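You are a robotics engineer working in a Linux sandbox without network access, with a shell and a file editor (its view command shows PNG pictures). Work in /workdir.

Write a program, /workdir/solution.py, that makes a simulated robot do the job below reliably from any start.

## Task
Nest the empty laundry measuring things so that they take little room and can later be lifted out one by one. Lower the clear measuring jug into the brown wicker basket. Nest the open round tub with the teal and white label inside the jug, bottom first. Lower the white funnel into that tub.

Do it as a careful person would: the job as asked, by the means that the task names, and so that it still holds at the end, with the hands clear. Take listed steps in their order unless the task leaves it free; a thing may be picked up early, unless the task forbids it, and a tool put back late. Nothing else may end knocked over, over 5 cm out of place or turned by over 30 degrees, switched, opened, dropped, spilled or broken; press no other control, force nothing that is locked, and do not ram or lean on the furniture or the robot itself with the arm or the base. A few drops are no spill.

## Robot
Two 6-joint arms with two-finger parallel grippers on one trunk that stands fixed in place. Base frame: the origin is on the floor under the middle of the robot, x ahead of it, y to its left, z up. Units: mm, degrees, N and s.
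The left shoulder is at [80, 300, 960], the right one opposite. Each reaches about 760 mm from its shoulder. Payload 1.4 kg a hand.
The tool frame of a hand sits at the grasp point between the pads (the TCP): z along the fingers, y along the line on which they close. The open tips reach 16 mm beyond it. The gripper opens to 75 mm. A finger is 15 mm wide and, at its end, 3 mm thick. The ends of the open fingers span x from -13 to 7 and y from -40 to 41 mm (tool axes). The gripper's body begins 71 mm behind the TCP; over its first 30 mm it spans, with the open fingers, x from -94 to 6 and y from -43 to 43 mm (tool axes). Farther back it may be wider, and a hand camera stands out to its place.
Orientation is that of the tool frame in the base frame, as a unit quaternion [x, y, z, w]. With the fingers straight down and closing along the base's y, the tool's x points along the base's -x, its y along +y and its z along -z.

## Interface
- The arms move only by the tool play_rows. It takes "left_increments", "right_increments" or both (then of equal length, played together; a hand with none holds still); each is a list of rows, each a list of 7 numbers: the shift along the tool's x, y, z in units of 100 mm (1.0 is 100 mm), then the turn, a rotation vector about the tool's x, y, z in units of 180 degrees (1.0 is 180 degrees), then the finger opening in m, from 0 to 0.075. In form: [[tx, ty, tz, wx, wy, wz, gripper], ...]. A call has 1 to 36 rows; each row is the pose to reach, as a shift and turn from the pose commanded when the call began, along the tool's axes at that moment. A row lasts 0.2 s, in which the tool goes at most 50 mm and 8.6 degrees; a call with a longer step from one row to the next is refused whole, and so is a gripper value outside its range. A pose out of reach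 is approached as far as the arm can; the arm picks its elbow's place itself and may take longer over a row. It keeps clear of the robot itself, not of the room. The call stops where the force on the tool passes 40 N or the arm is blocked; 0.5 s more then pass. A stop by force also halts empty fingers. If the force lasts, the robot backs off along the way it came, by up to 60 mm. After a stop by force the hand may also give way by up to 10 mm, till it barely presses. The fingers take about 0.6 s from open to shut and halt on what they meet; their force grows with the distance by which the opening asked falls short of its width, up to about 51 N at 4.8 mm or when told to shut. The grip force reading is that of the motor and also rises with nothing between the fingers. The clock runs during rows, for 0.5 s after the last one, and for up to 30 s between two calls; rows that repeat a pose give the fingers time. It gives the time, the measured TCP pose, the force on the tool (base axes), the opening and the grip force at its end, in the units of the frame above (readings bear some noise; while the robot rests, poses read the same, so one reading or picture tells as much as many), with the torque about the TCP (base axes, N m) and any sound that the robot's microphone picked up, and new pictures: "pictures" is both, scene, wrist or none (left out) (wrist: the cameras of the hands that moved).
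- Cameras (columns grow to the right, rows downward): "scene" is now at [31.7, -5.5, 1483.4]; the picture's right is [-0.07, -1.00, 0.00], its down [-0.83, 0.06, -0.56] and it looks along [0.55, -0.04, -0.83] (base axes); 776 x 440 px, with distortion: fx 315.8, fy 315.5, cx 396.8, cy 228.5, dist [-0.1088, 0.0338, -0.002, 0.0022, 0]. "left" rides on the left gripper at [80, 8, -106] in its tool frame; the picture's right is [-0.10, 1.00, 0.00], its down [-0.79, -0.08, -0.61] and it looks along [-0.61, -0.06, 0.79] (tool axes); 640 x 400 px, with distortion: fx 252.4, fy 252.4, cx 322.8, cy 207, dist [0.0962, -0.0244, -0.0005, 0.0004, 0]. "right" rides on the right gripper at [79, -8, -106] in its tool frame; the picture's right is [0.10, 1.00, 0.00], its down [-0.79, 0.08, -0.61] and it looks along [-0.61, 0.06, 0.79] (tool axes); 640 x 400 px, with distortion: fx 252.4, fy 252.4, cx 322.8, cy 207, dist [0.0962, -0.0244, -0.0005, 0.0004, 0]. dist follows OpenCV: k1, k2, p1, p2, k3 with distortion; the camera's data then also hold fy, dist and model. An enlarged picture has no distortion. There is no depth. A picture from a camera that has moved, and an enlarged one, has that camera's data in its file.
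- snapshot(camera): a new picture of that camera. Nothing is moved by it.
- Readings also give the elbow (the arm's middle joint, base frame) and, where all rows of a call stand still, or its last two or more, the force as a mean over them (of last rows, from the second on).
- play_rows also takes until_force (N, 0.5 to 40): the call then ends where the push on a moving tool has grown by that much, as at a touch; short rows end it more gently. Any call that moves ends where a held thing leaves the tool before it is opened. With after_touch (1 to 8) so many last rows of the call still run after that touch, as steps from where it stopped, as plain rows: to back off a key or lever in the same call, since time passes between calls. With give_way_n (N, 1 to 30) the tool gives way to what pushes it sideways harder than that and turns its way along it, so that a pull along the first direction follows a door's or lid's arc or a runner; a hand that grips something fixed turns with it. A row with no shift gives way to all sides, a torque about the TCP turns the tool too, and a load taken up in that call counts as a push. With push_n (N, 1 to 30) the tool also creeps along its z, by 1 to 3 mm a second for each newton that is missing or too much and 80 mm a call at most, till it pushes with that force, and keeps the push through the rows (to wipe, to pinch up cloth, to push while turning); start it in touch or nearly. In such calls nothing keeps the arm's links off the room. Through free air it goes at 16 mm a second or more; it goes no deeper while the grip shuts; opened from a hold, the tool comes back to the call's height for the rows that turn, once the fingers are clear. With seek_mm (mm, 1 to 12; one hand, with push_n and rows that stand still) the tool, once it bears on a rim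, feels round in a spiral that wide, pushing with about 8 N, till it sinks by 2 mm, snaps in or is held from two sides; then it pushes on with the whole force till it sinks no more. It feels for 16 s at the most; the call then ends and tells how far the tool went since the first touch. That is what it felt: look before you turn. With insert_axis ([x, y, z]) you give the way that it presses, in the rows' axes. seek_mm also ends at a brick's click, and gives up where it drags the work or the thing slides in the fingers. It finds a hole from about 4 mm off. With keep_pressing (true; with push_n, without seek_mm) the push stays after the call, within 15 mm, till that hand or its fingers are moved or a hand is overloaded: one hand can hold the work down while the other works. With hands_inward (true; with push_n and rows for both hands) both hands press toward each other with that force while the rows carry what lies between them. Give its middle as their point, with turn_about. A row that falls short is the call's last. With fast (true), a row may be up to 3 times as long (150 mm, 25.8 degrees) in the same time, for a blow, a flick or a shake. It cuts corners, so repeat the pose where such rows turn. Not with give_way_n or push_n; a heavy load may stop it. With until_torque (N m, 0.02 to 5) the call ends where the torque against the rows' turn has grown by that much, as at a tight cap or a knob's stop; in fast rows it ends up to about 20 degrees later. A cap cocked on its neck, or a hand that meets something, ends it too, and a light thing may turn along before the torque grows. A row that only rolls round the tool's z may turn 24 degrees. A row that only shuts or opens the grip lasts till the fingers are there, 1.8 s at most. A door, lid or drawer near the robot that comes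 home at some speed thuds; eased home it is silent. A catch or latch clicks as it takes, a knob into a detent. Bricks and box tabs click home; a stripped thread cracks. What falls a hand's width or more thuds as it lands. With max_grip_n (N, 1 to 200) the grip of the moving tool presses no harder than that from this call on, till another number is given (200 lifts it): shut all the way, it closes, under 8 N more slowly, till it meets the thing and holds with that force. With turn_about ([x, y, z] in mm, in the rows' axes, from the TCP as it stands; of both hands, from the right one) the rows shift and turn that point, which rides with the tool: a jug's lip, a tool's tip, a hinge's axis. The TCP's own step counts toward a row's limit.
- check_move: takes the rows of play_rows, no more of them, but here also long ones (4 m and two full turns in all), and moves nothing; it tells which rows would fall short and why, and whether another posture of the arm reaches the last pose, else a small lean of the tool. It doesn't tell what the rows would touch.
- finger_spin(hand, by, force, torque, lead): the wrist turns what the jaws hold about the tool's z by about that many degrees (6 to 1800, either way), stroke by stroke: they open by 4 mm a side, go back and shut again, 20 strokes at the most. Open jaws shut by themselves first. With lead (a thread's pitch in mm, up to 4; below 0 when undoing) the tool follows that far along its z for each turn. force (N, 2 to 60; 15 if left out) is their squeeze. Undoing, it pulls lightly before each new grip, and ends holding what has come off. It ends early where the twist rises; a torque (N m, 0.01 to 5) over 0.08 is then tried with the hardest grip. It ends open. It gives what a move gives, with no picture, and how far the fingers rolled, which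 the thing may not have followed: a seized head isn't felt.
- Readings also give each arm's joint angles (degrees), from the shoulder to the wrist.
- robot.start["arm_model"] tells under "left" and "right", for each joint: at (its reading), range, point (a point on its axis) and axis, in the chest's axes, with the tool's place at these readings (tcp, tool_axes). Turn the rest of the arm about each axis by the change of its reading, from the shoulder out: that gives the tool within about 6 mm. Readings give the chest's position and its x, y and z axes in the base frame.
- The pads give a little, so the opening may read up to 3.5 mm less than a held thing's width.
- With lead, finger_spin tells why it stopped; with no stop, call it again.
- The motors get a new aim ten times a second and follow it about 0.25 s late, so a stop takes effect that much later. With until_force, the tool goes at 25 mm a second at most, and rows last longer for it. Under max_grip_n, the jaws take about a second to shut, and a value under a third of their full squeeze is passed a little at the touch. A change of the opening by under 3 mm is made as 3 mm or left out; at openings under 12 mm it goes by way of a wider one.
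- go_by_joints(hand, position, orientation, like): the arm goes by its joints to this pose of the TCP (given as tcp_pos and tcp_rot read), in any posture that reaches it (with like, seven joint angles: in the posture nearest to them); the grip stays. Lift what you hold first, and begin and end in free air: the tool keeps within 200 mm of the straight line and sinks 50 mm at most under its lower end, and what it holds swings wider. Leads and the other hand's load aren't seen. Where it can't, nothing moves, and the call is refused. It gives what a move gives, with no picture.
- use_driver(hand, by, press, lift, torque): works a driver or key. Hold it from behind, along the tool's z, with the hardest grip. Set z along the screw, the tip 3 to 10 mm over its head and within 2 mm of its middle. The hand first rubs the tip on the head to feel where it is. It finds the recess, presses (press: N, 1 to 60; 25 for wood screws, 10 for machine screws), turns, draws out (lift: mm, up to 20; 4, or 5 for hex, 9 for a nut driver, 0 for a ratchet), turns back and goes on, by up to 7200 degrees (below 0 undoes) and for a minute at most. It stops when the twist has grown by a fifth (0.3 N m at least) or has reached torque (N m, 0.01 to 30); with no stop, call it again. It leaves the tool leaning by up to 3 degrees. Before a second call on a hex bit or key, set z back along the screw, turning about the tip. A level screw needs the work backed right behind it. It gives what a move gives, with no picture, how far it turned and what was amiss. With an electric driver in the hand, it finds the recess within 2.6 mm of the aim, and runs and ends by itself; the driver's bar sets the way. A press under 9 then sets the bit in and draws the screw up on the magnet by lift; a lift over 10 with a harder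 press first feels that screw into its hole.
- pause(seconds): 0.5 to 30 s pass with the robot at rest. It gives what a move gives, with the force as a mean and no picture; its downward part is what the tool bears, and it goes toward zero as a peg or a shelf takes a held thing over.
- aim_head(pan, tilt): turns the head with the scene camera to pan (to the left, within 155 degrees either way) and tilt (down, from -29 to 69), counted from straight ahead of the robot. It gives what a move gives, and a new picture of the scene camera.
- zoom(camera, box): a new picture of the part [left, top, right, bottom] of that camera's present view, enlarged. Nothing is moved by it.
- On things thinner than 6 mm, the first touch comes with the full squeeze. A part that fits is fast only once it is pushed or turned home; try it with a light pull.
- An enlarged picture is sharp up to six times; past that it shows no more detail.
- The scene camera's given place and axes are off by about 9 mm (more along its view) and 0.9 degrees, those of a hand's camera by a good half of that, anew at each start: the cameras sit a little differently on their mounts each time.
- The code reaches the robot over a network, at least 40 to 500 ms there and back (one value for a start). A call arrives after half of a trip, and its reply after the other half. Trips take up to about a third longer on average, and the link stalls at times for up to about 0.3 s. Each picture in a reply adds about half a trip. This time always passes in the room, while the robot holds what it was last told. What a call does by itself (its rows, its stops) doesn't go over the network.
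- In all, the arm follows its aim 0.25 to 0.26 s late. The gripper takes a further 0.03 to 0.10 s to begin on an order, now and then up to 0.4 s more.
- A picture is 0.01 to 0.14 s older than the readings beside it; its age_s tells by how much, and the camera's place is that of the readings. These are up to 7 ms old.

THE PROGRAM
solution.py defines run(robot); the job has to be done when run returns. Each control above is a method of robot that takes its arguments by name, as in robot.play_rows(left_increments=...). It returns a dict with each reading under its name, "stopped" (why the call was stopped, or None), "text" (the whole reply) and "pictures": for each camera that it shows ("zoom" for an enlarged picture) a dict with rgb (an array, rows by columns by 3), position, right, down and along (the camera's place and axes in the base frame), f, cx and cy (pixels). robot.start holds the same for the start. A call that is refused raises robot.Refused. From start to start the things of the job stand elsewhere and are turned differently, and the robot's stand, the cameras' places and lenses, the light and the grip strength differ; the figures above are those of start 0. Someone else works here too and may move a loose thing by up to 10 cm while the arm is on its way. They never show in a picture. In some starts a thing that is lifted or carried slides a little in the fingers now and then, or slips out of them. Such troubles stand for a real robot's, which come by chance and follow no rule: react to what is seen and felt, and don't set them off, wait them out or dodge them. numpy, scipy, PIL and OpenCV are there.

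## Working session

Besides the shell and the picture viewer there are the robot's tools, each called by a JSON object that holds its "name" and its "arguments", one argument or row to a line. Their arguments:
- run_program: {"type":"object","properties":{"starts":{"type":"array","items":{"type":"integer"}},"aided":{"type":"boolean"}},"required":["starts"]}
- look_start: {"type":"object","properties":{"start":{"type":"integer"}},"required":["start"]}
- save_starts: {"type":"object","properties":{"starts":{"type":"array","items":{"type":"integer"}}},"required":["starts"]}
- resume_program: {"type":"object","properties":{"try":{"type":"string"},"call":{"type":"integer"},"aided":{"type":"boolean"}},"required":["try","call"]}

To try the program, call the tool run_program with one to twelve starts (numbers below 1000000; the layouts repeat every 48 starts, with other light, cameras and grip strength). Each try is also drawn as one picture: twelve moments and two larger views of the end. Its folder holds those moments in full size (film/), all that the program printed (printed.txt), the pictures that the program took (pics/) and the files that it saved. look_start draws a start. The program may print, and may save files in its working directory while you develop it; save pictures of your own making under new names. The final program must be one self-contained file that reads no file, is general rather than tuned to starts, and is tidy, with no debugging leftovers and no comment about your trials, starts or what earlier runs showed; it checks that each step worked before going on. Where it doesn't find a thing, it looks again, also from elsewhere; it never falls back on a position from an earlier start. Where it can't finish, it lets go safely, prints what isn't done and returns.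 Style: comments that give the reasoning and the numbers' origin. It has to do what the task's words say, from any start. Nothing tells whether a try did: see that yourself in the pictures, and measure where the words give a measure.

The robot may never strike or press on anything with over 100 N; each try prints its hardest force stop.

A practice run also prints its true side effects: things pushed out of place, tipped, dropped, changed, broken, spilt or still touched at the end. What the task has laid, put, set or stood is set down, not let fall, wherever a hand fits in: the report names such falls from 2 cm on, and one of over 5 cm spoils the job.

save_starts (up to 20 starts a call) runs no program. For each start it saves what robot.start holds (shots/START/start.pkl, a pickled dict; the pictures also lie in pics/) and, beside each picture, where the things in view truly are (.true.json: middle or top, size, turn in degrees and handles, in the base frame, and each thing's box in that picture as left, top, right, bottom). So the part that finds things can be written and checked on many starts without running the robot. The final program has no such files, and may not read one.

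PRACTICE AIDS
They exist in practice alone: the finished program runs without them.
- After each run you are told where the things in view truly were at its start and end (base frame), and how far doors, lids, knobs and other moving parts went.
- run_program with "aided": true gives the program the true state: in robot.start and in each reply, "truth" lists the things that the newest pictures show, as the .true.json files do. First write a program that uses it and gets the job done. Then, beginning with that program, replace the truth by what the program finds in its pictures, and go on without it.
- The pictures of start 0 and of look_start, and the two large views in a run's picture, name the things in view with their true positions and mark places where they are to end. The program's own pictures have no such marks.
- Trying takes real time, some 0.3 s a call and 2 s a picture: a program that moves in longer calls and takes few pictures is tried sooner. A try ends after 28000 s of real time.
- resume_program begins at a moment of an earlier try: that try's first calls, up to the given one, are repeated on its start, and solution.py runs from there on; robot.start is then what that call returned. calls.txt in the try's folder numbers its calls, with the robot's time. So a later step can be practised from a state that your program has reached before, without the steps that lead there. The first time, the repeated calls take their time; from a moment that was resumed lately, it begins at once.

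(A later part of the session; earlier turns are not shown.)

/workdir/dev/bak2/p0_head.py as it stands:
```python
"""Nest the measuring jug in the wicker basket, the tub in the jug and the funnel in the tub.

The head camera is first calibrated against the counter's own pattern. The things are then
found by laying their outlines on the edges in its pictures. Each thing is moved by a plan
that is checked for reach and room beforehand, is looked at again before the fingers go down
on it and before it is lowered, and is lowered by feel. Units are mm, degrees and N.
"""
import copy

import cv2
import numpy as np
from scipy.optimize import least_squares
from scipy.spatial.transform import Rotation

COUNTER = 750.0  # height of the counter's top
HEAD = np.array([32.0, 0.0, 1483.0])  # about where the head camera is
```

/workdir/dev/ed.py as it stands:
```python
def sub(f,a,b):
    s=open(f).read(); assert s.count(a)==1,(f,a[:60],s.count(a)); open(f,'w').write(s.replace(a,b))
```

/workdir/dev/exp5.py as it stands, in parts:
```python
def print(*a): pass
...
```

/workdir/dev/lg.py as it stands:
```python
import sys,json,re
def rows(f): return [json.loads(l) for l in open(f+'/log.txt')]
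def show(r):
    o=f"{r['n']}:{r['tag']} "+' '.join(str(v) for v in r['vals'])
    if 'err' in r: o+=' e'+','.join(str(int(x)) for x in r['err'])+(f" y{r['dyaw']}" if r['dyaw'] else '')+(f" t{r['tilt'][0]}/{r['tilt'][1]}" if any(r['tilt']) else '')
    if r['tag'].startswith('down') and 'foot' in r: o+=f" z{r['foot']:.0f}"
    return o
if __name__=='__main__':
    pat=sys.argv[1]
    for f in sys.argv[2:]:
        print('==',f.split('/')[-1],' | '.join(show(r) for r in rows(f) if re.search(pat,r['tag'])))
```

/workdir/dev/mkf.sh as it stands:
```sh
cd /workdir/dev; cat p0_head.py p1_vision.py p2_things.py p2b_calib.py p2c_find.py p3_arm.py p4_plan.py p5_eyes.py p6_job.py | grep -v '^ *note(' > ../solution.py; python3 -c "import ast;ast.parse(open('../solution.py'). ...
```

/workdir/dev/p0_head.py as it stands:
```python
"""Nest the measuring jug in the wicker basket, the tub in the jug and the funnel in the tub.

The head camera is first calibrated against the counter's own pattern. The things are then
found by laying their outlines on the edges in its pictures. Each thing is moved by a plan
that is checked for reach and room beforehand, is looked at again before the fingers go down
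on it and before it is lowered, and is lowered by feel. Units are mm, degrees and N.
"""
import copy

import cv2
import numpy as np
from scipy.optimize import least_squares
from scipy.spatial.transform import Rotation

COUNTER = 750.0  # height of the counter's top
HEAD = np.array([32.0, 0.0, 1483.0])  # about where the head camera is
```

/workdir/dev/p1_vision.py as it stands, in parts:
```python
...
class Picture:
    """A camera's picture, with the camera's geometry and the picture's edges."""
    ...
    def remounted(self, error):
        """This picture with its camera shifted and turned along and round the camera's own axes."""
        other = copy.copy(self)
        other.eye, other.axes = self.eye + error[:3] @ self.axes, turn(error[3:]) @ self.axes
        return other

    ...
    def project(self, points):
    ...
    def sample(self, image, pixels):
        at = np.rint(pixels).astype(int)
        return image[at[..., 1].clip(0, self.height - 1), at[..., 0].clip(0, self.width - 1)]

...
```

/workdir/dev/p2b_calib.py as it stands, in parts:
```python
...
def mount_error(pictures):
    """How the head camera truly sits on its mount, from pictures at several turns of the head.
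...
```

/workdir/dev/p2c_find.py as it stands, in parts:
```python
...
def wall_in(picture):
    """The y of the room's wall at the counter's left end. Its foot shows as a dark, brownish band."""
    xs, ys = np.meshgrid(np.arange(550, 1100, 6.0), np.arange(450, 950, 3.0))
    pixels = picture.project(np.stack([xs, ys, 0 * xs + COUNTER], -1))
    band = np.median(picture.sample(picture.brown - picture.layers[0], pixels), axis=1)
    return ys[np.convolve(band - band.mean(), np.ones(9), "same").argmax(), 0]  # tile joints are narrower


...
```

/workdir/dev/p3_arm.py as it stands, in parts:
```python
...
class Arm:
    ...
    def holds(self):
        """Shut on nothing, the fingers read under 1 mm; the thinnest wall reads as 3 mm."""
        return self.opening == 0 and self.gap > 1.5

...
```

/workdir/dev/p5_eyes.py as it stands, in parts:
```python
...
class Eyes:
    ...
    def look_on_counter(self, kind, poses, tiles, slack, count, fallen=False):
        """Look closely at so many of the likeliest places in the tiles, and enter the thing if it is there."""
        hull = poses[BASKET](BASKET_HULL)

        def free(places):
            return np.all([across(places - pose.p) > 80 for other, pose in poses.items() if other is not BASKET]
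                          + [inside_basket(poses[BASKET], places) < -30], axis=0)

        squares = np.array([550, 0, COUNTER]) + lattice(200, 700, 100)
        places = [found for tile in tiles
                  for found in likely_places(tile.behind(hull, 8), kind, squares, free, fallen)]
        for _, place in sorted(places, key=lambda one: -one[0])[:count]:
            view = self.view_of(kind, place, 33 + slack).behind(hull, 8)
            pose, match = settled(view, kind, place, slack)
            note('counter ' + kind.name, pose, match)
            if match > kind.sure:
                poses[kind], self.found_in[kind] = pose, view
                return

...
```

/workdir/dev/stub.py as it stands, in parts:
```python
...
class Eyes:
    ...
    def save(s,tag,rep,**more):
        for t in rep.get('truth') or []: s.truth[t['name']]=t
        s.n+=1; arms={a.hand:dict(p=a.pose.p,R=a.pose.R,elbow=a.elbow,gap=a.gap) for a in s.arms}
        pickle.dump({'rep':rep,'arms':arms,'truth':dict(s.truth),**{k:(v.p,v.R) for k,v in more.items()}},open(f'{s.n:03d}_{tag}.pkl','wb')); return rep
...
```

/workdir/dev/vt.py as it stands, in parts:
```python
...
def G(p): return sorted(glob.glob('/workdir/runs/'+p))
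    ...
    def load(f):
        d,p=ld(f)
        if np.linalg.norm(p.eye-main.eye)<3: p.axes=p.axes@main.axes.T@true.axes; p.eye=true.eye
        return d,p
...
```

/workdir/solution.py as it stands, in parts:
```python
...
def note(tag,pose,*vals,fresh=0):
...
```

```bash
cd /workdir/dev; python3 lg.py 'wall|plan|grip|SETB|STOP|down|held|counter tub' ../runs/050_start802120 ../runs/051_start802120 | cut -c1-900
```

```text
== 050_start802120 4:wall 681.0 | 9:counter tub 0.23 e-15,8,13 t0/87 | 10:counter tub 0.25 e-56,-21,13 t0/87 | 12:counter tub 0.82 e0,-3,0 t88/87 | 12:plan left 35.27 10.88 7.42 -0.56 -0.83 | 13:grip 14.82 7.8 | 14:held tub 0.87 e2,0,0 t1/1 | 17:down tub -0.81 7.42 -0.56 -0.83 -0.75 e2,-1,-2 t1/1 z749 | 22:counter tub 0.76 e2,-1,-1 | 23:plan left 32.64 19.93 2.16 | 24:grip 1.1 4.9 | 25:held tub 0.86 e1,-2,0 t1/1 | 28:down tub 1.9 2.16 32.93 e2,-4,1 t0/1 z792 | 35:plan right 51.91 3.15 -1.61 -0.24 3.33 | 36:grip 0.6 15.1 | 37:held funnel 0.71 e0,-2,-1 y5 t18/17 | 40:down funnel -0.53 -1.61 -0.24 3.33 2.43 e1,-3,0 y5 t21/22 z765
== 051_start802120 4:wall 681.0 | 9:counter tub 0.25 e-40,-570,14 t0/87 | 10:counter tub 0.2 e-1,-672,13 t0/87 | 12:counter tub 0.79 e1,-1,0 t88/87 | 12:plan left 27.69 -373.48 -49.91 -7.45 -8.14 | 12:SETBACK no hand can get at the tub
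```

View /workdir/runs/051_start802120/film.png

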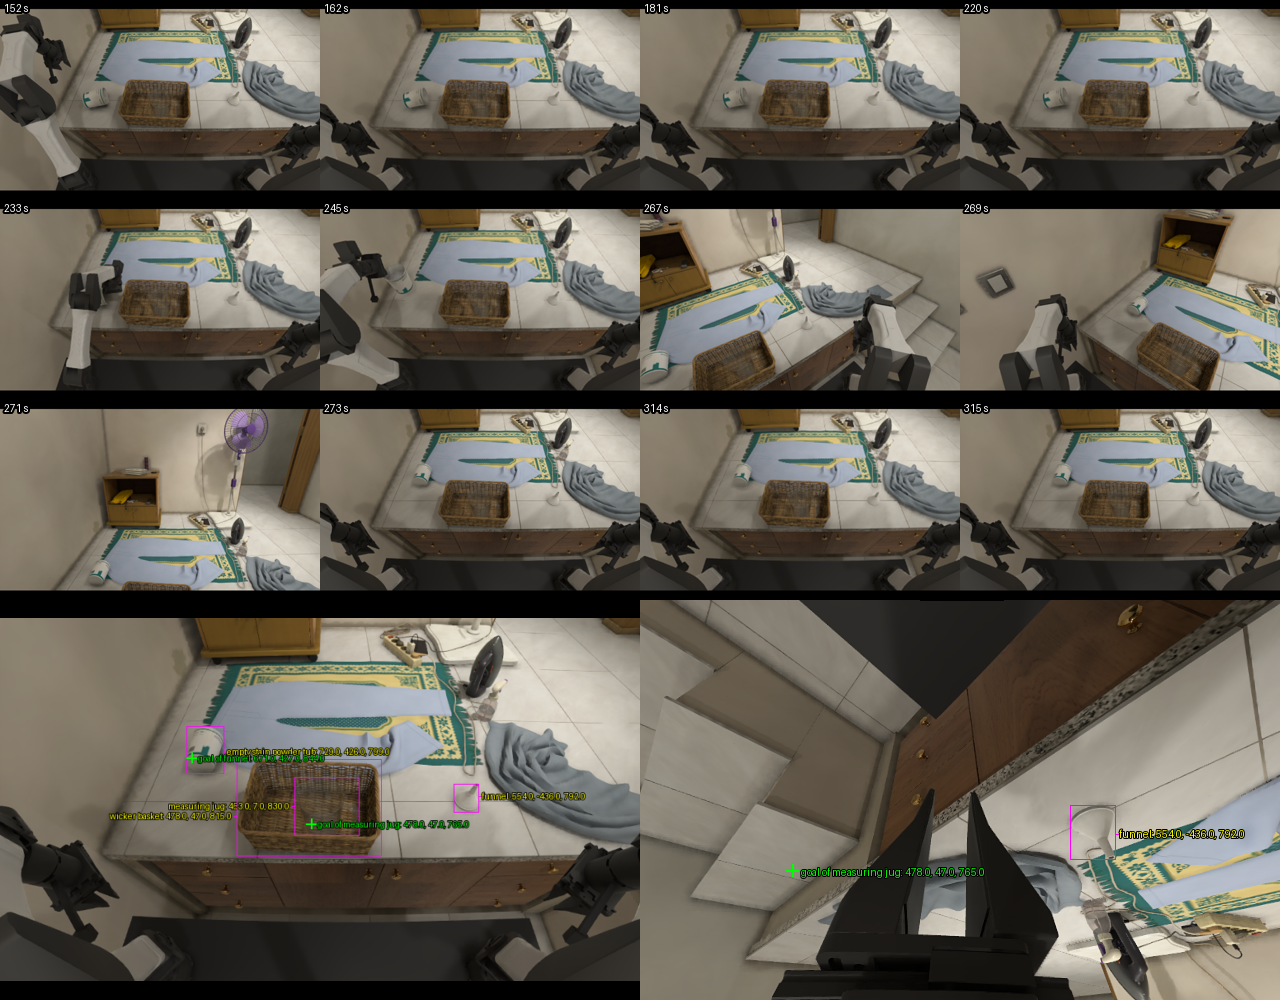

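```bash
cd /workdir/dev; python3 -c "
from PIL import Image
im=Image.open('../runs/051_start802120/film/05_245s.png'); print(im.size)
w,h=im.size
im.crop((0,int(h*0.1),int(w*0.45),int(h*0.75))).resize((int(w*0.45*3),int(h*0.65*3)),Image.LANCZOS).save('/tmp/v.png')"
```

```text
(640, 400)
```

View /tmp/v.png

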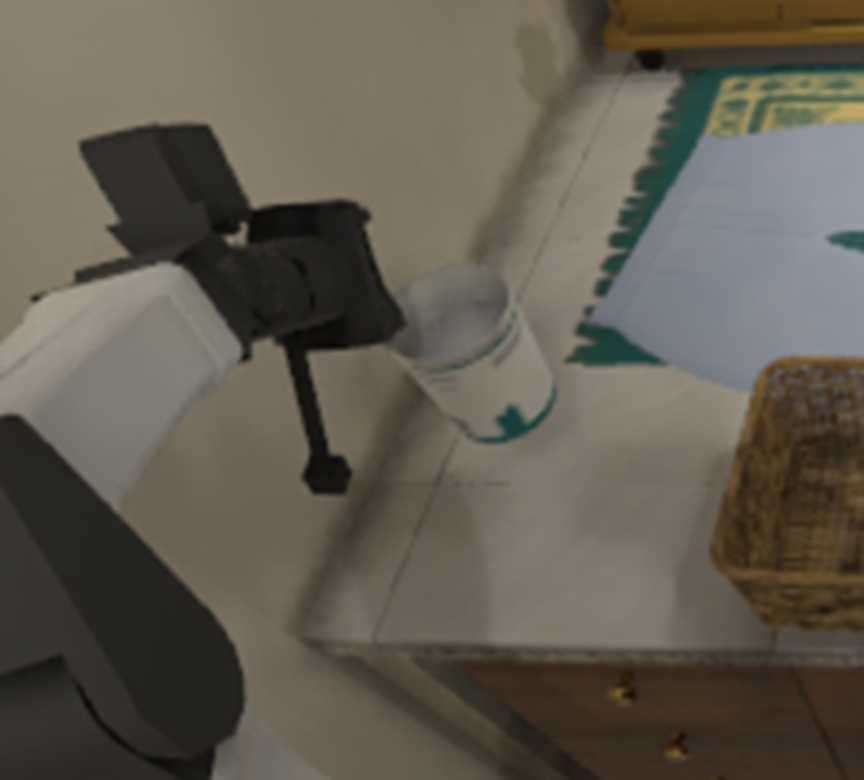

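```bash
cd /workdir/dev; cat > /tmp/e.py <<'E'
import sys; sys.path.insert(0,'/workdir/dev')
from ed import sub
sub('p0_head.py','''on it and before it is lowered, and is lowered by feel. Units are mm, degrees and N.
''','''on it and before it is lowered, and is lowered by feel. After each step and each setback, a
fresh look at the whole counter tells what is left to do. Units are mm, degrees and N.
''')
sub('p5_eyes.py','''"""Look closely at so many of the likeliest places in the tiles, and enter the thing if it is there."""''','''"""Look closely at so many of the likeliest places in the tiles, which are pictures of parts
        of the counter, and enter the thing in poses if it is there."""''')
E
python3 /tmp/e.py; sh mkf.sh; cat vt.py | head -40; ls ../runs/042_start500467/pics | head -20; cat ../runs/042_start500467/pics/$(ls ../runs/042_start500467/pics | grep json | sed -n 5p)
```

```text
import sys,glob,pickle
for f in ('p0_head','p1_vision','p2_things','p2b_calib','p2c_find','p3_arm','p4_plan'): exec(open(f'/workdir/dev/{f}.py').read())
def ld(f):
    d=pickle.load(open(f,'rb')); k,v=list(d['rep']['pictures'].items())[0]; w=None
    if k=='zoom':
        r=os.path.dirname(f)
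        if r not in WH:
            h=sorted(glob.glob(r+'/[0-9][0-9][0-9]_head.pkl')); WH[r]=ld(h[-1])[1].white if h else None
        w=WH[r]
    return d,Picture(v,w)
WH={}
NAME={JUG:'measuring jug',TUB:'empty stain powder tub',FUNNEL:'funnel',BASKET:'wicker basket'}
KIND={k.name:k for k in NAME}
def truepose(d,k,like=None):
    t=d['truth'][NAME[k]]; R=turn(t['yaw']*UP)
    if like is not None and t['tilt']>2: R=turn(wrap(t['yaw']-like.yaw)*UP)@like.R
    P=Pose(np.array(t['centre'])-R@[{JUG:15,FUNNEL:7.5}.get(k,0),0,k.height/2],R)
    return P.at_height(t['foot_top_z'][0]) if t['tilt']==0 else P
def draw(pic,items,S=1,gamma=1,crop=None):
    im=cv2.resize((255*(pic.rgb.clip(0,255)/255)**gamma).astype(np.uint8),None,fx=S,fy=S,interpolation=cv2.INTER_CUBIC)
    for outline,pose,col in items:
        e=pic.project(pose(outline(pose.inverse()(pic.eye)))).mean(1)*S+(S-1)/2
        for u,v in e:
            if abs(u)<5000 and abs(v)<5000: cv2.circle(im,(int(u*16),int(v*16)),14,col,-1,cv2.LINE_AA,4)
    if crop is not None:
        u,v=(pic.project(crop[0])*S).astype(int); h=int(crop[1]*pic.scale(crop[0])*S)
        im=cv2.getRectSubPix(im,(2*h,2*h),(float(u),float(v)))
    return im
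def sheet(ims,cols,w,h=None,out='/tmp/m.png'):
    ims=[cv2.resize(i,(w,h or int(w*i.shape[0]/i.shape[1])),interpolation=cv2.INTER_AREA) for i in ims]
    H=max(i.shape[0] for i in ims); W=np.zeros((H*((len(ims)+cols-1)//cols),w*cols,3),np.uint8)
    for k,i in enumerate(ims): W[H*(k//cols):H*(k//cols)+i.shape[0],w*(k%cols):w*(k%cols+1)]=i
    cv2.imwrite(out,W[...,::-1])
def G(p): return sorted(glob.glob('/workdir/runs/'+p))
import os
def calibrated(run):
    """loader giving calibrated pictures of a run folder"""
    heads=[ld(f)[1] for f in G(run+'/[0-9][0-9][0-9]_head.pkl')]; c=f'/workdir/runs/{run}/cal.npy'
    if not os.path.exists(c): np.save(c,mount_error(heads))
    main=heads[-1]; true=main.remounted(np.load(c))
000_left.json
000_left.png
000_right.json
000_right.png
000_scene.json
000_scene.png
006_scene.json
006_scene.png
007_scene.json
007_scene.png
008_scene.json
008_scene.png
009_scene.json
009_scene.png
010_scene.json
010_scene.png
011_zoom.json
011_zoom.png
012_zoom.json
012_zoom.png
{"position": [31.6, 54.4, 1507.9], "right": [0.574, -0.8188, 0.0], "down": [-0.527, -0.3694, -0.7654], "along": [0.6267, 0.4393, -0.6436], "f": 405.8, "cx": 396.8, "cy": 228.5, "fy": 405.4, "dist": [-0.1088, 0.0338, -0.002, 0.0022, 0], "model": "radial", "age_s": 0.023}
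```

```bash
cd /workdir/dev; cat > t34.py <<'E'
from vt import *
import json
from PIL import Image
for r in G('039_*')+G('04[012]_*')+G('038_*'):
    fs=sorted(glob.glob(r+'/pics/*_scene.json'))[1:5]
    if len(fs)<4: continue
    P=[]
    for f in fs:
        j=json.load(open(f)); j['rgb']=np.array(Image.open(f[:-4]+'png').convert('RGB')); P.append(Picture(j))
    p=P[-1].remounted(mount_error(P)); s=int(r.split('start')[1])
    xs, ys = np.meshgrid(np.arange(550, 1100, 6.0), np.arange(450, 950, 3.0))
    pixels = p.project(np.stack([xs, ys, 0 * xs + COUNTER], -1))
    band = np.median(p.sample(p.brown - p.layers[0], pixels), axis=1); c=np.convolve(band - band.mean(), np.ones(9), "same")/9
    w=wall_in(p); far=np.abs(ys[:,0]-w)>45
    print(f"{s%48}:{w:.0f}({c.max():.2f}/{c[far].max():.2f},{p.holds(pixels)[c.argmax()].mean():.1f})",end=' ')
E
python3 t34.py
```

```text
1:630(0.40/0.02,1.0) 20:579(0.39/0.01,1.0) 26:681(0.43/0.03,1.0) 24:681(0.41/0.09,1.0) 43:681(0.44/0.03,1.0) 13:684(0.38/0.05,1.0) 17:579(0.40/0.01,1.0) 11:732(0.46/0.09,1.0) 46:630(0.40/0.03,1.0) 39:579(0.39/0.01,1.0) 23:633(0.41/0.02,1.0) 6:681(0.38/0.12,1.0) 46:633(0.40/0.02,1.0) 46:630(0.41/0.03,1.0) 46:633(0.40/0.02,1.0) 46:630(0.40/0.02,1.0) 46:630(0.41/0.03,1.0) 46:633(0.42/0.02,1.0) 18:681(0.45/0.04,1.0) 0:579(0.40/0.00,1.0) 3:783(0.51/0.14,1.0) 7:582(0.40/0.02,1.0) 12:633(0.41/0.03,1.0) 46:633(0.41/0.03,1.0) 19:681(0.44/0.03,1.0) 25:681(0.42/0.13,1.0) 27:732(0.44/0.09,1.0) 33:681(0.43/0.03,1.0) 40:681(0.41/0.10,1.0) 44:630(0.43/0.02,1.0) 40:681(0.43/0.10,1.0) 41:630(0.42/0.03,1.0) 42:681(0.40/0.14,1.0) 43:681(0.43/0.04,1.0) 44:630(0.43/0.02,1.0) 45:681(0.42/0.03,1.0) 46:633(0.41/0.02,1.0) 47:681(0.41/0.04,1.0) 
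```

```bash
cd /workdir/dev; sh mkf.sh; awk 'length>120{print FILENAME": "FNR}' ../solution.py; grep -c "note(" ../solution.py; cp ../solution.py final_052.py; python3 -c "
import random; random.seed(52)
L=[l for l in range(48) if l not in (15,21,37)]; random.shuffle(L)
S=[48*random.randrange(1000,20000)+l for l in L]
for i in range(0,45,12): print(S[i:i+12])"
```

```text
0
[488420, 193805, 554714, 338239, 713878, 932871, 719044, 92771, 365508, 54765, 369452, 880998]
[805929, 766310, 258353, 317854, 241933, 331123, 185111, 250216, 390987, 530992, 362731, 920693]
[944057, 723127, 162081, 909758, 313932, 383615, 283489, 839568, 411582, 934248, 760523, 289530]
[423898, 876296, 662114, 880156, 364681, 167648, 278050, 114387, 54354]
```

{"name": "run_program", "arguments": {
  "starts": [488420,193805,554714,338239,713878,932871,719044,92771,365508,54765,369452,880998]
}}

```text
start 488420: the program ran to its end; ended at 266 s after 197 calls; force stops 0; side effects: none; picture: runs/052_start488420/film.png
truly, at the start (base frame, mm): measuring jug middle [495.0, -275.0, 822.0], turned -16.0 degrees; wicker basket middle [550.0, 0.0, 815.0], turned -90.0 degrees; empty stain powder tub middle [524.0, 316.0, 813.0], turned -148.0 degrees; funnel middle [509.0, -462.0, 792.0], turned 140.0 degrees; top left built-in cupboard drawer middle [609.0, 313.0, 556.0], slid to 0.0 (shut 0.0, open 353.0)
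truly, at the end (base frame, mm): measuring jug middle [534.0, 0.0, 830.0], turned 13.0 degrees; wicker basket middle [550.0, 0.0, 815.0], turned -90.0 degrees; empty stain powder tub middle [521.0, -3.0, 825.0], turned -168.0 degrees; funnel middle [509.0, -7.0, 821.0], turned -157.0 degrees
truly, parts that move: top left built-in cupboard drawer slides from 0 (shut) to 353 (open) mm: 0 at the start, 0 to 0 on the way, 0 at the end; work light rocker turns from -7 (shut) to 7 (open) degrees: 7 at the start, 7 to 7 on the way, 7 at the end; lower floor light rocker turns from -7 (shut) to 7 (open) degrees: 7 at the start, 7 to 7 on the way, 7 at the end

start 193805: the program ran to its end; ended at 278 s after 176 calls; force stops 0; side effects: none; picture: runs/052_start193805/film.png
truly, at the start (base frame, mm): measuring jug middle [496.0, -238.0, 822.0], turned 175.0 degrees; wicker basket middle [486.0, 77.0, 815.0], turned -96.0 degrees; empty stain powder tub middle [425.0, 430.0, 813.0], turned -42.0 degrees; funnel middle [540.0, -458.0, 792.0], turned -164.0 degrees; top left built-in cupboard drawer middle [559.0, 413.0, 556.0], slid to 0.0 (shut 0.0, open 353.0)
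truly, at the end (base frame, mm): measuring jug middle [455.0, 33.0, 830.0], turned -128.0 degrees; wicker basket middle [486.0, 77.0, 815.0], turned -96.0 degrees; empty stain powder tub middle [465.0, 45.0, 825.0], turned -91.0 degrees; funnel middle [460.0, 35.0, 820.0], turned -114.0 degrees
truly, parts that move: top left built-in cupboard drawer slides from 0 (shut) to 353 (open) mm: 0 at the start, 0 to 0 on the way, 0 at the end; work light rocker turns from -7 (shut) to 7 (open) degrees: 7 at the start, 7 to 7 on the way, 7 at the end; top right built-in cupboard drawer slides from 0 (shut) to 353 (open) mm: 0 at the start, 0 to 0 on the way, 0 at the end

start 554714: the program ran to its end; ended at 280 s after 199 calls; force stops 0; side effects: none; picture: runs/052_start554714/film.png
truly, at the start (base frame, mm): measuring jug middle [529.0, -228.0, 822.0], turned -84.0 degrees; wicker basket middle [535.0, 93.0, 815.0], turned -85.0 degrees; empty stain powder tub middle [621.0, 362.0, 813.0], turned -97.0 degrees; funnel middle [594.0, -417.0, 792.0], turned 49.0 degrees
truly, at the end (base frame, mm): measuring jug middle [541.0, 38.0, 830.0], turned -29.0 degrees; wicker basket middle [535.0, 93.0, 815.0], turned -85.0 degrees; empty stain powder tub middle [530.0, 44.0, 825.0], turned -146.0 degrees; funnel middle [542.0, 49.0, 821.0], turned 24.0 degrees
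truly, parts that move: work light rocker turns from -7 (shut) to 7 (open) degrees: 7 at the start, 7 to 7 on the way, 7 at the end; lower floor light rocker turns from -7 (shut) to 7 (open) degrees: 7 at the start, 7 to 7 on the way, 7 at the end; top left built-in cupboard drawer slides from 0 (shut) to 353 (open) mm: 0 at the start, 0 to 0 on the way, 0 at the end; top right built-in cupboard drawer slides from 0 (shut) to 353 (open) mm: 0 at the start, 0 to 0 on the way, 0 at the end

start 338239: the program ran to its end; ended at 315 s after 195 calls; force stops 0; side effects: none; picture: runs/052_start338239/film.png
truly, at the start (base frame, mm): measuring jug middle [542.0, -191.0, 822.0], turned -87.0 degrees; wicker basket middle [500.0, 100.0, 815.0], turned -90.0 degrees; empty stain powder tub middle [539.0, 369.0, 813.0], turned 168.0 degrees; funnel middle [528.0, -369.0, 792.0], turned -20.0 degrees; top left built-in cupboard drawer middle [559.0, 413.0, 556.0], slid to 0.0 (shut 0.0, open 353.0)
truly, at the end (base frame, mm): measuring jug middle [496.0, 36.0, 830.0], turned 10.0 degrees; wicker basket middle [500.0, 100.0, 815.0], turned -90.0 degrees; empty stain powder tub middle [483.0, 33.0, 825.0], turned 138.0 degrees; funnel middle [495.0, 37.0, 821.0], turned 19.0 degrees
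truly, parts that move: top left built-in cupboard drawer slides from 0 (shut) to 353 (open) mm: 0 at the start, 0 to 0 on the way, 0 at the end; work light rocker turns from -7 (shut) to 7 (open) degrees: 7 at the start, 7 to 7 on the way, 7 at the end
Looking again: the jug is no longer where it was seen.

start 713878: the program ran to its end; ended at 306 s after 194 calls; force stops 0; side effects: none; picture: runs/052_start713878/film.png
truly, at the start (base frame, mm): measuring jug middle [418.0, -218.0, 822.0], turned -82.0 degrees; wicker basket middle [500.0, 100.0, 815.0], turned -90.0 degrees; empty stain powder tub middle [464.0, 497.0, 813.0], turned -115.0 degrees; funnel middle [451.0, -412.0, 792.0], turned -71.0 degrees; top left built-in cupboard drawer middle [559.0, 413.0, 556.0], slid to 0.0 (shut 0.0, open 353.0)
truly, at the end (base frame, mm): measuring jug middle [500.0, 52.0, 830.0], turned 7.0 degrees; wicker basket middle [500.0, 100.0, 815.0], turned -90.0 degrees; empty stain powder tub middle [487.0, 51.0, 825.0], turned -172.0 degrees; funnel middle [500.0, 51.0, 821.0], turned -2.0 degrees
truly, parts that move: top left built-in cupboard drawer slides from 0 (shut) to 353 (open) mm: 0 at the start, 0 to 0 on the way, 0 at the end; work light rocker turns from -7 (shut) to 7 (open) degrees: 7 at the start, 7 to 7 on the way, 7 at the end
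Looking again: the jug is no longer where it was seen.

start 932871: the program ran to its end; ended at 240 s after 175 calls; force stops 0; side effects: none; picture: runs/052_start932871/film.png
truly, at the start (base frame, mm): measuring jug middle [536.0, -311.0, 822.0], turned -14.0 degrees; wicker basket middle [531.0, -23.0, 815.0], turned -98.0 degrees; empty stain powder tub middle [456.0, 324.0, 813.0], turned 85.0 degrees; funnel middle [474.0, -577.0, 792.0], turned 88.0 degrees; top left built-in cupboard drawer middle [609.0, 313.0, 556.0], slid to 0.0 (shut 0.0, open 353.0)
truly, at the end (base frame, mm): measuring jug middle [524.0, -9.0, 830.0], turned 34.0 degrees; wicker basket middle [531.0, -23.0, 815.0], turned -98.0 degrees; empty stain powder tub middle [512.0, -17.0, 825.0], turned 58.0 degrees; funnel middle [505.0, -26.0, 820.0], turned -125.0 degrees
truly, parts that move: top left built-in cupboard drawer slides from 0 (shut) to 353 (open) mm: 0 at the start, 0 to 0 on the way, 0 at the end; work light rocker turns from -7 (shut) to 7 (open) degrees: 7 at the start, 7 to 7 on the way, 7 at the end; lower floor light rocker turns from -7 (shut) to 7 (open) degrees: 7 at the start, 7 to 7 on the way, 7 at the end; top right built-in cupboard drawer slides from 0 (shut) to 353 (open) mm: 0 at the start, 0 to 0 on the way, 0 at the end

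start 719044: the program ran to its end; ended at 278 s after 180 calls; force stops 0; side effects: none; picture: runs/052_start719044/film.png
truly, at the start (base frame, mm): measuring jug middle [512.0, -283.0, 822.0], turned -2.0 degrees; wicker basket middle [550.0, 0.0, 815.0], turned -90.0 degrees; empty stain powder tub middle [616.0, 273.0, 813.0], turned -106.0 degrees; funnel middle [455.0, -475.0, 792.0], turned -90.0 degrees; top left built-in cupboard drawer middle [609.0, 313.0, 556.0], slid to 0.0 (shut 0.0, open 353.0)
truly, at the end (base frame, mm): measuring jug middle [552.0, 13.0, 830.0], turned 36.0 degrees; wicker basket middle [550.0, 0.0, 815.0], turned -90.0 degrees; empty stain powder tub middle [540.0, 3.0, 825.0], turned -124.0 degrees; funnel middle [553.0, 5.0, 821.0], turned -7.0 degrees
truly, parts that move: top left built-in cupboard drawer slides from 0 (shut) to 353 (open) mm: 0 at the start, 0 to 0 on the way, 0 at the end; work light rocker turns from -7 (shut) to 7 (open) degrees: 7 at the start, 7 to 7 on the way, 7 at the end; lower floor light rocker turns from -7 (shut) to 7 (open) degrees: 7 at the start, 7 to 7 on the way, 7 at the end

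start 92771: the program ran to its end; ended at 292 s after 176 calls; force stops 0; side effects: none; picture: runs/052_start92771/film.png
truly, at the start (base frame, mm): measuring jug middle [480.0, -210.0, 822.0], turned 131.0 degrees; wicker basket middle [450.0, 100.0, 815.0], turned -90.0 degrees; empty stain powder tub middle [475.0, 527.0, 813.0], turned 32.0 degrees; funnel middle [439.0, -490.0, 792.0], turned 94.0 degrees; top left built-in cupboard drawer middle [509.0, 413.0, 556.0], slid to 0.0 (shut 0.0, open 353.0)
truly, at the end (base frame, mm): measuring jug middle [448.0, 46.0, 830.0], turned -141.0 degrees; wicker basket middle [450.0, 100.0, 815.0], turned -90.0 degrees; empty stain powder tub middle [460.0, 55.0, 825.0], turned -31.0 degrees; funnel middle [453.0, 46.0, 820.0], turned -123.0 degrees
truly, parts that move: top left built-in cupboard drawer slides from 0 (shut) to 353 (open) mm: 0 at the start, 0 to 0 on the way, 0 at the end; work light rocker turns from -7 (shut) to 7 (open) degrees: 7 at the start, 7 to 7 on the way, 7 at the end; top right built-in cupboard drawer slides from 0 (shut) to 353 (open) mm: 0 at the start, 0 to 0 on the way, 0 at the end

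start 365508: the program ran to its end; ended at 301 s after 178 calls; force stops 0; side effects: none; picture: runs/052_start365508/film.png
truly, at the start (base frame, mm): measuring jug middle [462.0, -370.0, 822.0], turned -20.0 degrees; wicker basket middle [450.0, 50.0, 815.0], turned -90.0 degrees; empty stain powder tub middle [451.0, 426.0, 813.0], turned -56.0 degrees; funnel middle [456.0, -529.0, 792.0], turned -28.0 degrees; top left built-in cupboard drawer middle [509.0, 363.0, 556.0], slid to 0.0 (shut 0.0, open 353.0); grey trousers middle [544.0, -893.0, 764.0], its own corners (two of the hem, then the upper outer ends) [[322.0, -1160.0, 752.0], [518.0, -1322.0, 756.0], [754.0, -952.0, 756.0], [882.0, -676.0, 757.0]], the middle of its top edge [834.0, -845.0, 752.0], 54% lying open
truly, at the end (base frame, mm): measuring jug middle [446.0, 50.0, 830.0], turned 28.0 degrees; wicker basket middle [450.0, 50.0, 815.0], turned -90.0 degrees; empty stain powder tub middle [434.0, 43.0, 825.0], turned -121.0 degrees; funnel middle [444.0, 49.0, 820.0], turned 33.0 degrees
truly, parts that move: top left built-in cupboard drawer slides from 0 (shut) to 353 (open) mm: 0 at the start, 0 to 0 on the way, 0 at the end; work light rocker turns from -7 (shut) to 7 (open) degrees: 7 at the start, 7 to 7 on the way, 7 at the end; top right built-in cupboard drawer slides from 0 (shut) to 353 (open) mm: 0 at the start, 0 to 0 on the way, 0 at the end

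start 54765: the program ran to its end; ended at 261 s after 196 calls; force stops 0; side effects: none; picture: runs/052_start54765/film.png
truly, at the start (base frame, mm): measuring jug middle [505.0, -208.0, 822.0], turned 49.0 degrees; wicker basket middle [550.0, 100.0, 815.0], turned -90.0 degrees; empty stain powder tub middle [495.0, 379.0, 813.0], turned -26.0 degrees; funnel middle [557.0, -419.0, 792.0], turned 39.0 degrees; top left built-in cupboard drawer middle [609.0, 413.0, 556.0], slid to 0.0 (shut 0.0, open 353.0)
truly, at the end (base frame, mm): measuring jug middle [537.0, 55.0, 830.0], turned 67.0 degrees; wicker basket middle [550.0, 100.0, 815.0], turned -90.0 degrees; empty stain powder tub middle [532.0, 42.0, 825.0], turned -56.0 degrees; funnel middle [544.0, 44.0, 821.0], turned 17.0 degrees
truly, parts that move: top left built-in cupboard drawer slides from 0 (shut) to 353 (open) mm: 0 at the start, 0 to 0 on the way, 0 at the end; work light rocker turns from -7 (shut) to 7 (open) degrees: 7 at the start, 7 to 7 on the way, 7 at the end; top right built-in cupboard drawer slides from 0 (shut) to 353 (open) mm: 0 at the start, 0 to 0 on the way, 0 at the end
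Looking again: the jug is no longer where it was seen.

start 369452: the program ran to its end; ended at 254 s after 185 calls; force stops 0; side effects: none; picture: runs/052_start369452/film.png
truly, at the start (base frame, mm): measuring jug middle [533.0, -334.0, 822.0], turned 88.0 degrees; wicker basket middle [509.0, 4.0, 815.0], turned -91.0 degrees; empty stain powder tub middle [529.0, 381.0, 813.0], turned -166.0 degrees; funnel middle [473.0, -514.0, 792.0], turned -62.0 degrees; top left built-in cupboard drawer middle [609.0, 363.0, 556.0], slid to 0.0 (shut 0.0, open 353.0)
truly, at the end (base frame, mm): measuring jug middle [512.0, -1.0, 830.0], turned 137.0 degrees; wicker basket middle [509.0, 4.0, 815.0], turned -91.0 degrees; empty stain powder tub middle [523.0, -12.0, 825.0], turned 172.0 degrees; funnel middle [536.0, -8.0, 821.0], turned 6.0 degrees
truly, parts that move: top left built-in cupboard drawer slides from 0 (shut) to 353 (open) mm: 0 at the start, 0 to 0 on the way, 0 at the end; work light rocker turns from -7 (shut) to 7 (open) degrees: 7 at the start, 7 to 7 on the way, 7 at the end; lower floor light rocker turns from -7 (shut) to 7 (open) degrees: 7 at the start, 7 to 7 on the way, 7 at the end; top right built-in cupboard drawer slides from 0 (shut) to 353 (open) mm: 0 at the start, 0 to 0 on the way, 0 at the end

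start 880998: the program ran to its end; ended at 254 s after 175 calls; force stops 0; side effects: none; picture: runs/052_start880998/film.png
truly, at the start (base frame, mm): measuring jug middle [437.0, -197.0, 822.0], turned -74.0 degrees; wicker basket middle [450.0, 100.0, 815.0], turned -90.0 degrees; empty stain powder tub middle [474.0, 394.0, 813.0], turned -109.0 degrees; funnel middle [491.0, -407.0, 792.0], turned -105.0 degrees; top left built-in cupboard drawer middle [509.0, 413.0, 556.0], slid to 0.0 (shut 0.0, open 353.0)
truly, at the end (base frame, mm): measuring jug middle [426.0, 62.0, 830.0], turned -105.0 degrees; wicker basket middle [450.0, 100.0, 815.0], turned -90.0 degrees; empty stain powder tub middle [431.0, 75.0, 825.0], turned -150.0 degrees; funnel middle [442.0, 79.0, 821.0], turned 13.0 degrees
truly, parts that move: top left built-in cupboard drawer slides from 0 (shut) to 353 (open) mm: 0 at the start, 0 to 0 on the way, 0 at the end; work light rocker turns from -7 (shut) to 7 (open) degrees: 7 at the start, 7 to 7 on the way, 7 at the end
```

{"name": "run_program", "arguments": {
  "starts": [15,21,37]
}}

```text
start 15: the simulator could not run this start; take another

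start 21: the simulator could not run this start; take another

start 37: the simulator could not run this start; take another
```

```bash
cd /workdir/dev; cat > ends.py <<'E'
import sys,glob,os
from PIL import Image,ImageDraw
R=sorted(glob.glob('/workdir/runs/'+sys.argv[1])); W=Image.new('RGB',(6*220,220*((len(R)+5)//6)))
for k,r in enumerate(R):
    fs=sorted(glob.glob(r+'/pics/*_zoom.png'))
    if not fs: continue
    im=Image.open(fs[-1]).convert('RGB'); w,h=im.size; s=min(w,h)
    im=im.crop(((w-s)//2,(h-s)//2,(w+s)//2,(h+s)//2)).resize((220,220),Image.LANCZOS); ImageDraw.Draw(im).text((3,3),r.split('start')[1],fill=(255,255,0)); W.paste(im,(220*(k%6),220*(k//6)))
W.save('/tmp/ends.png')
E
python3 ends.py '052_*'
```

```text
(no output)
```

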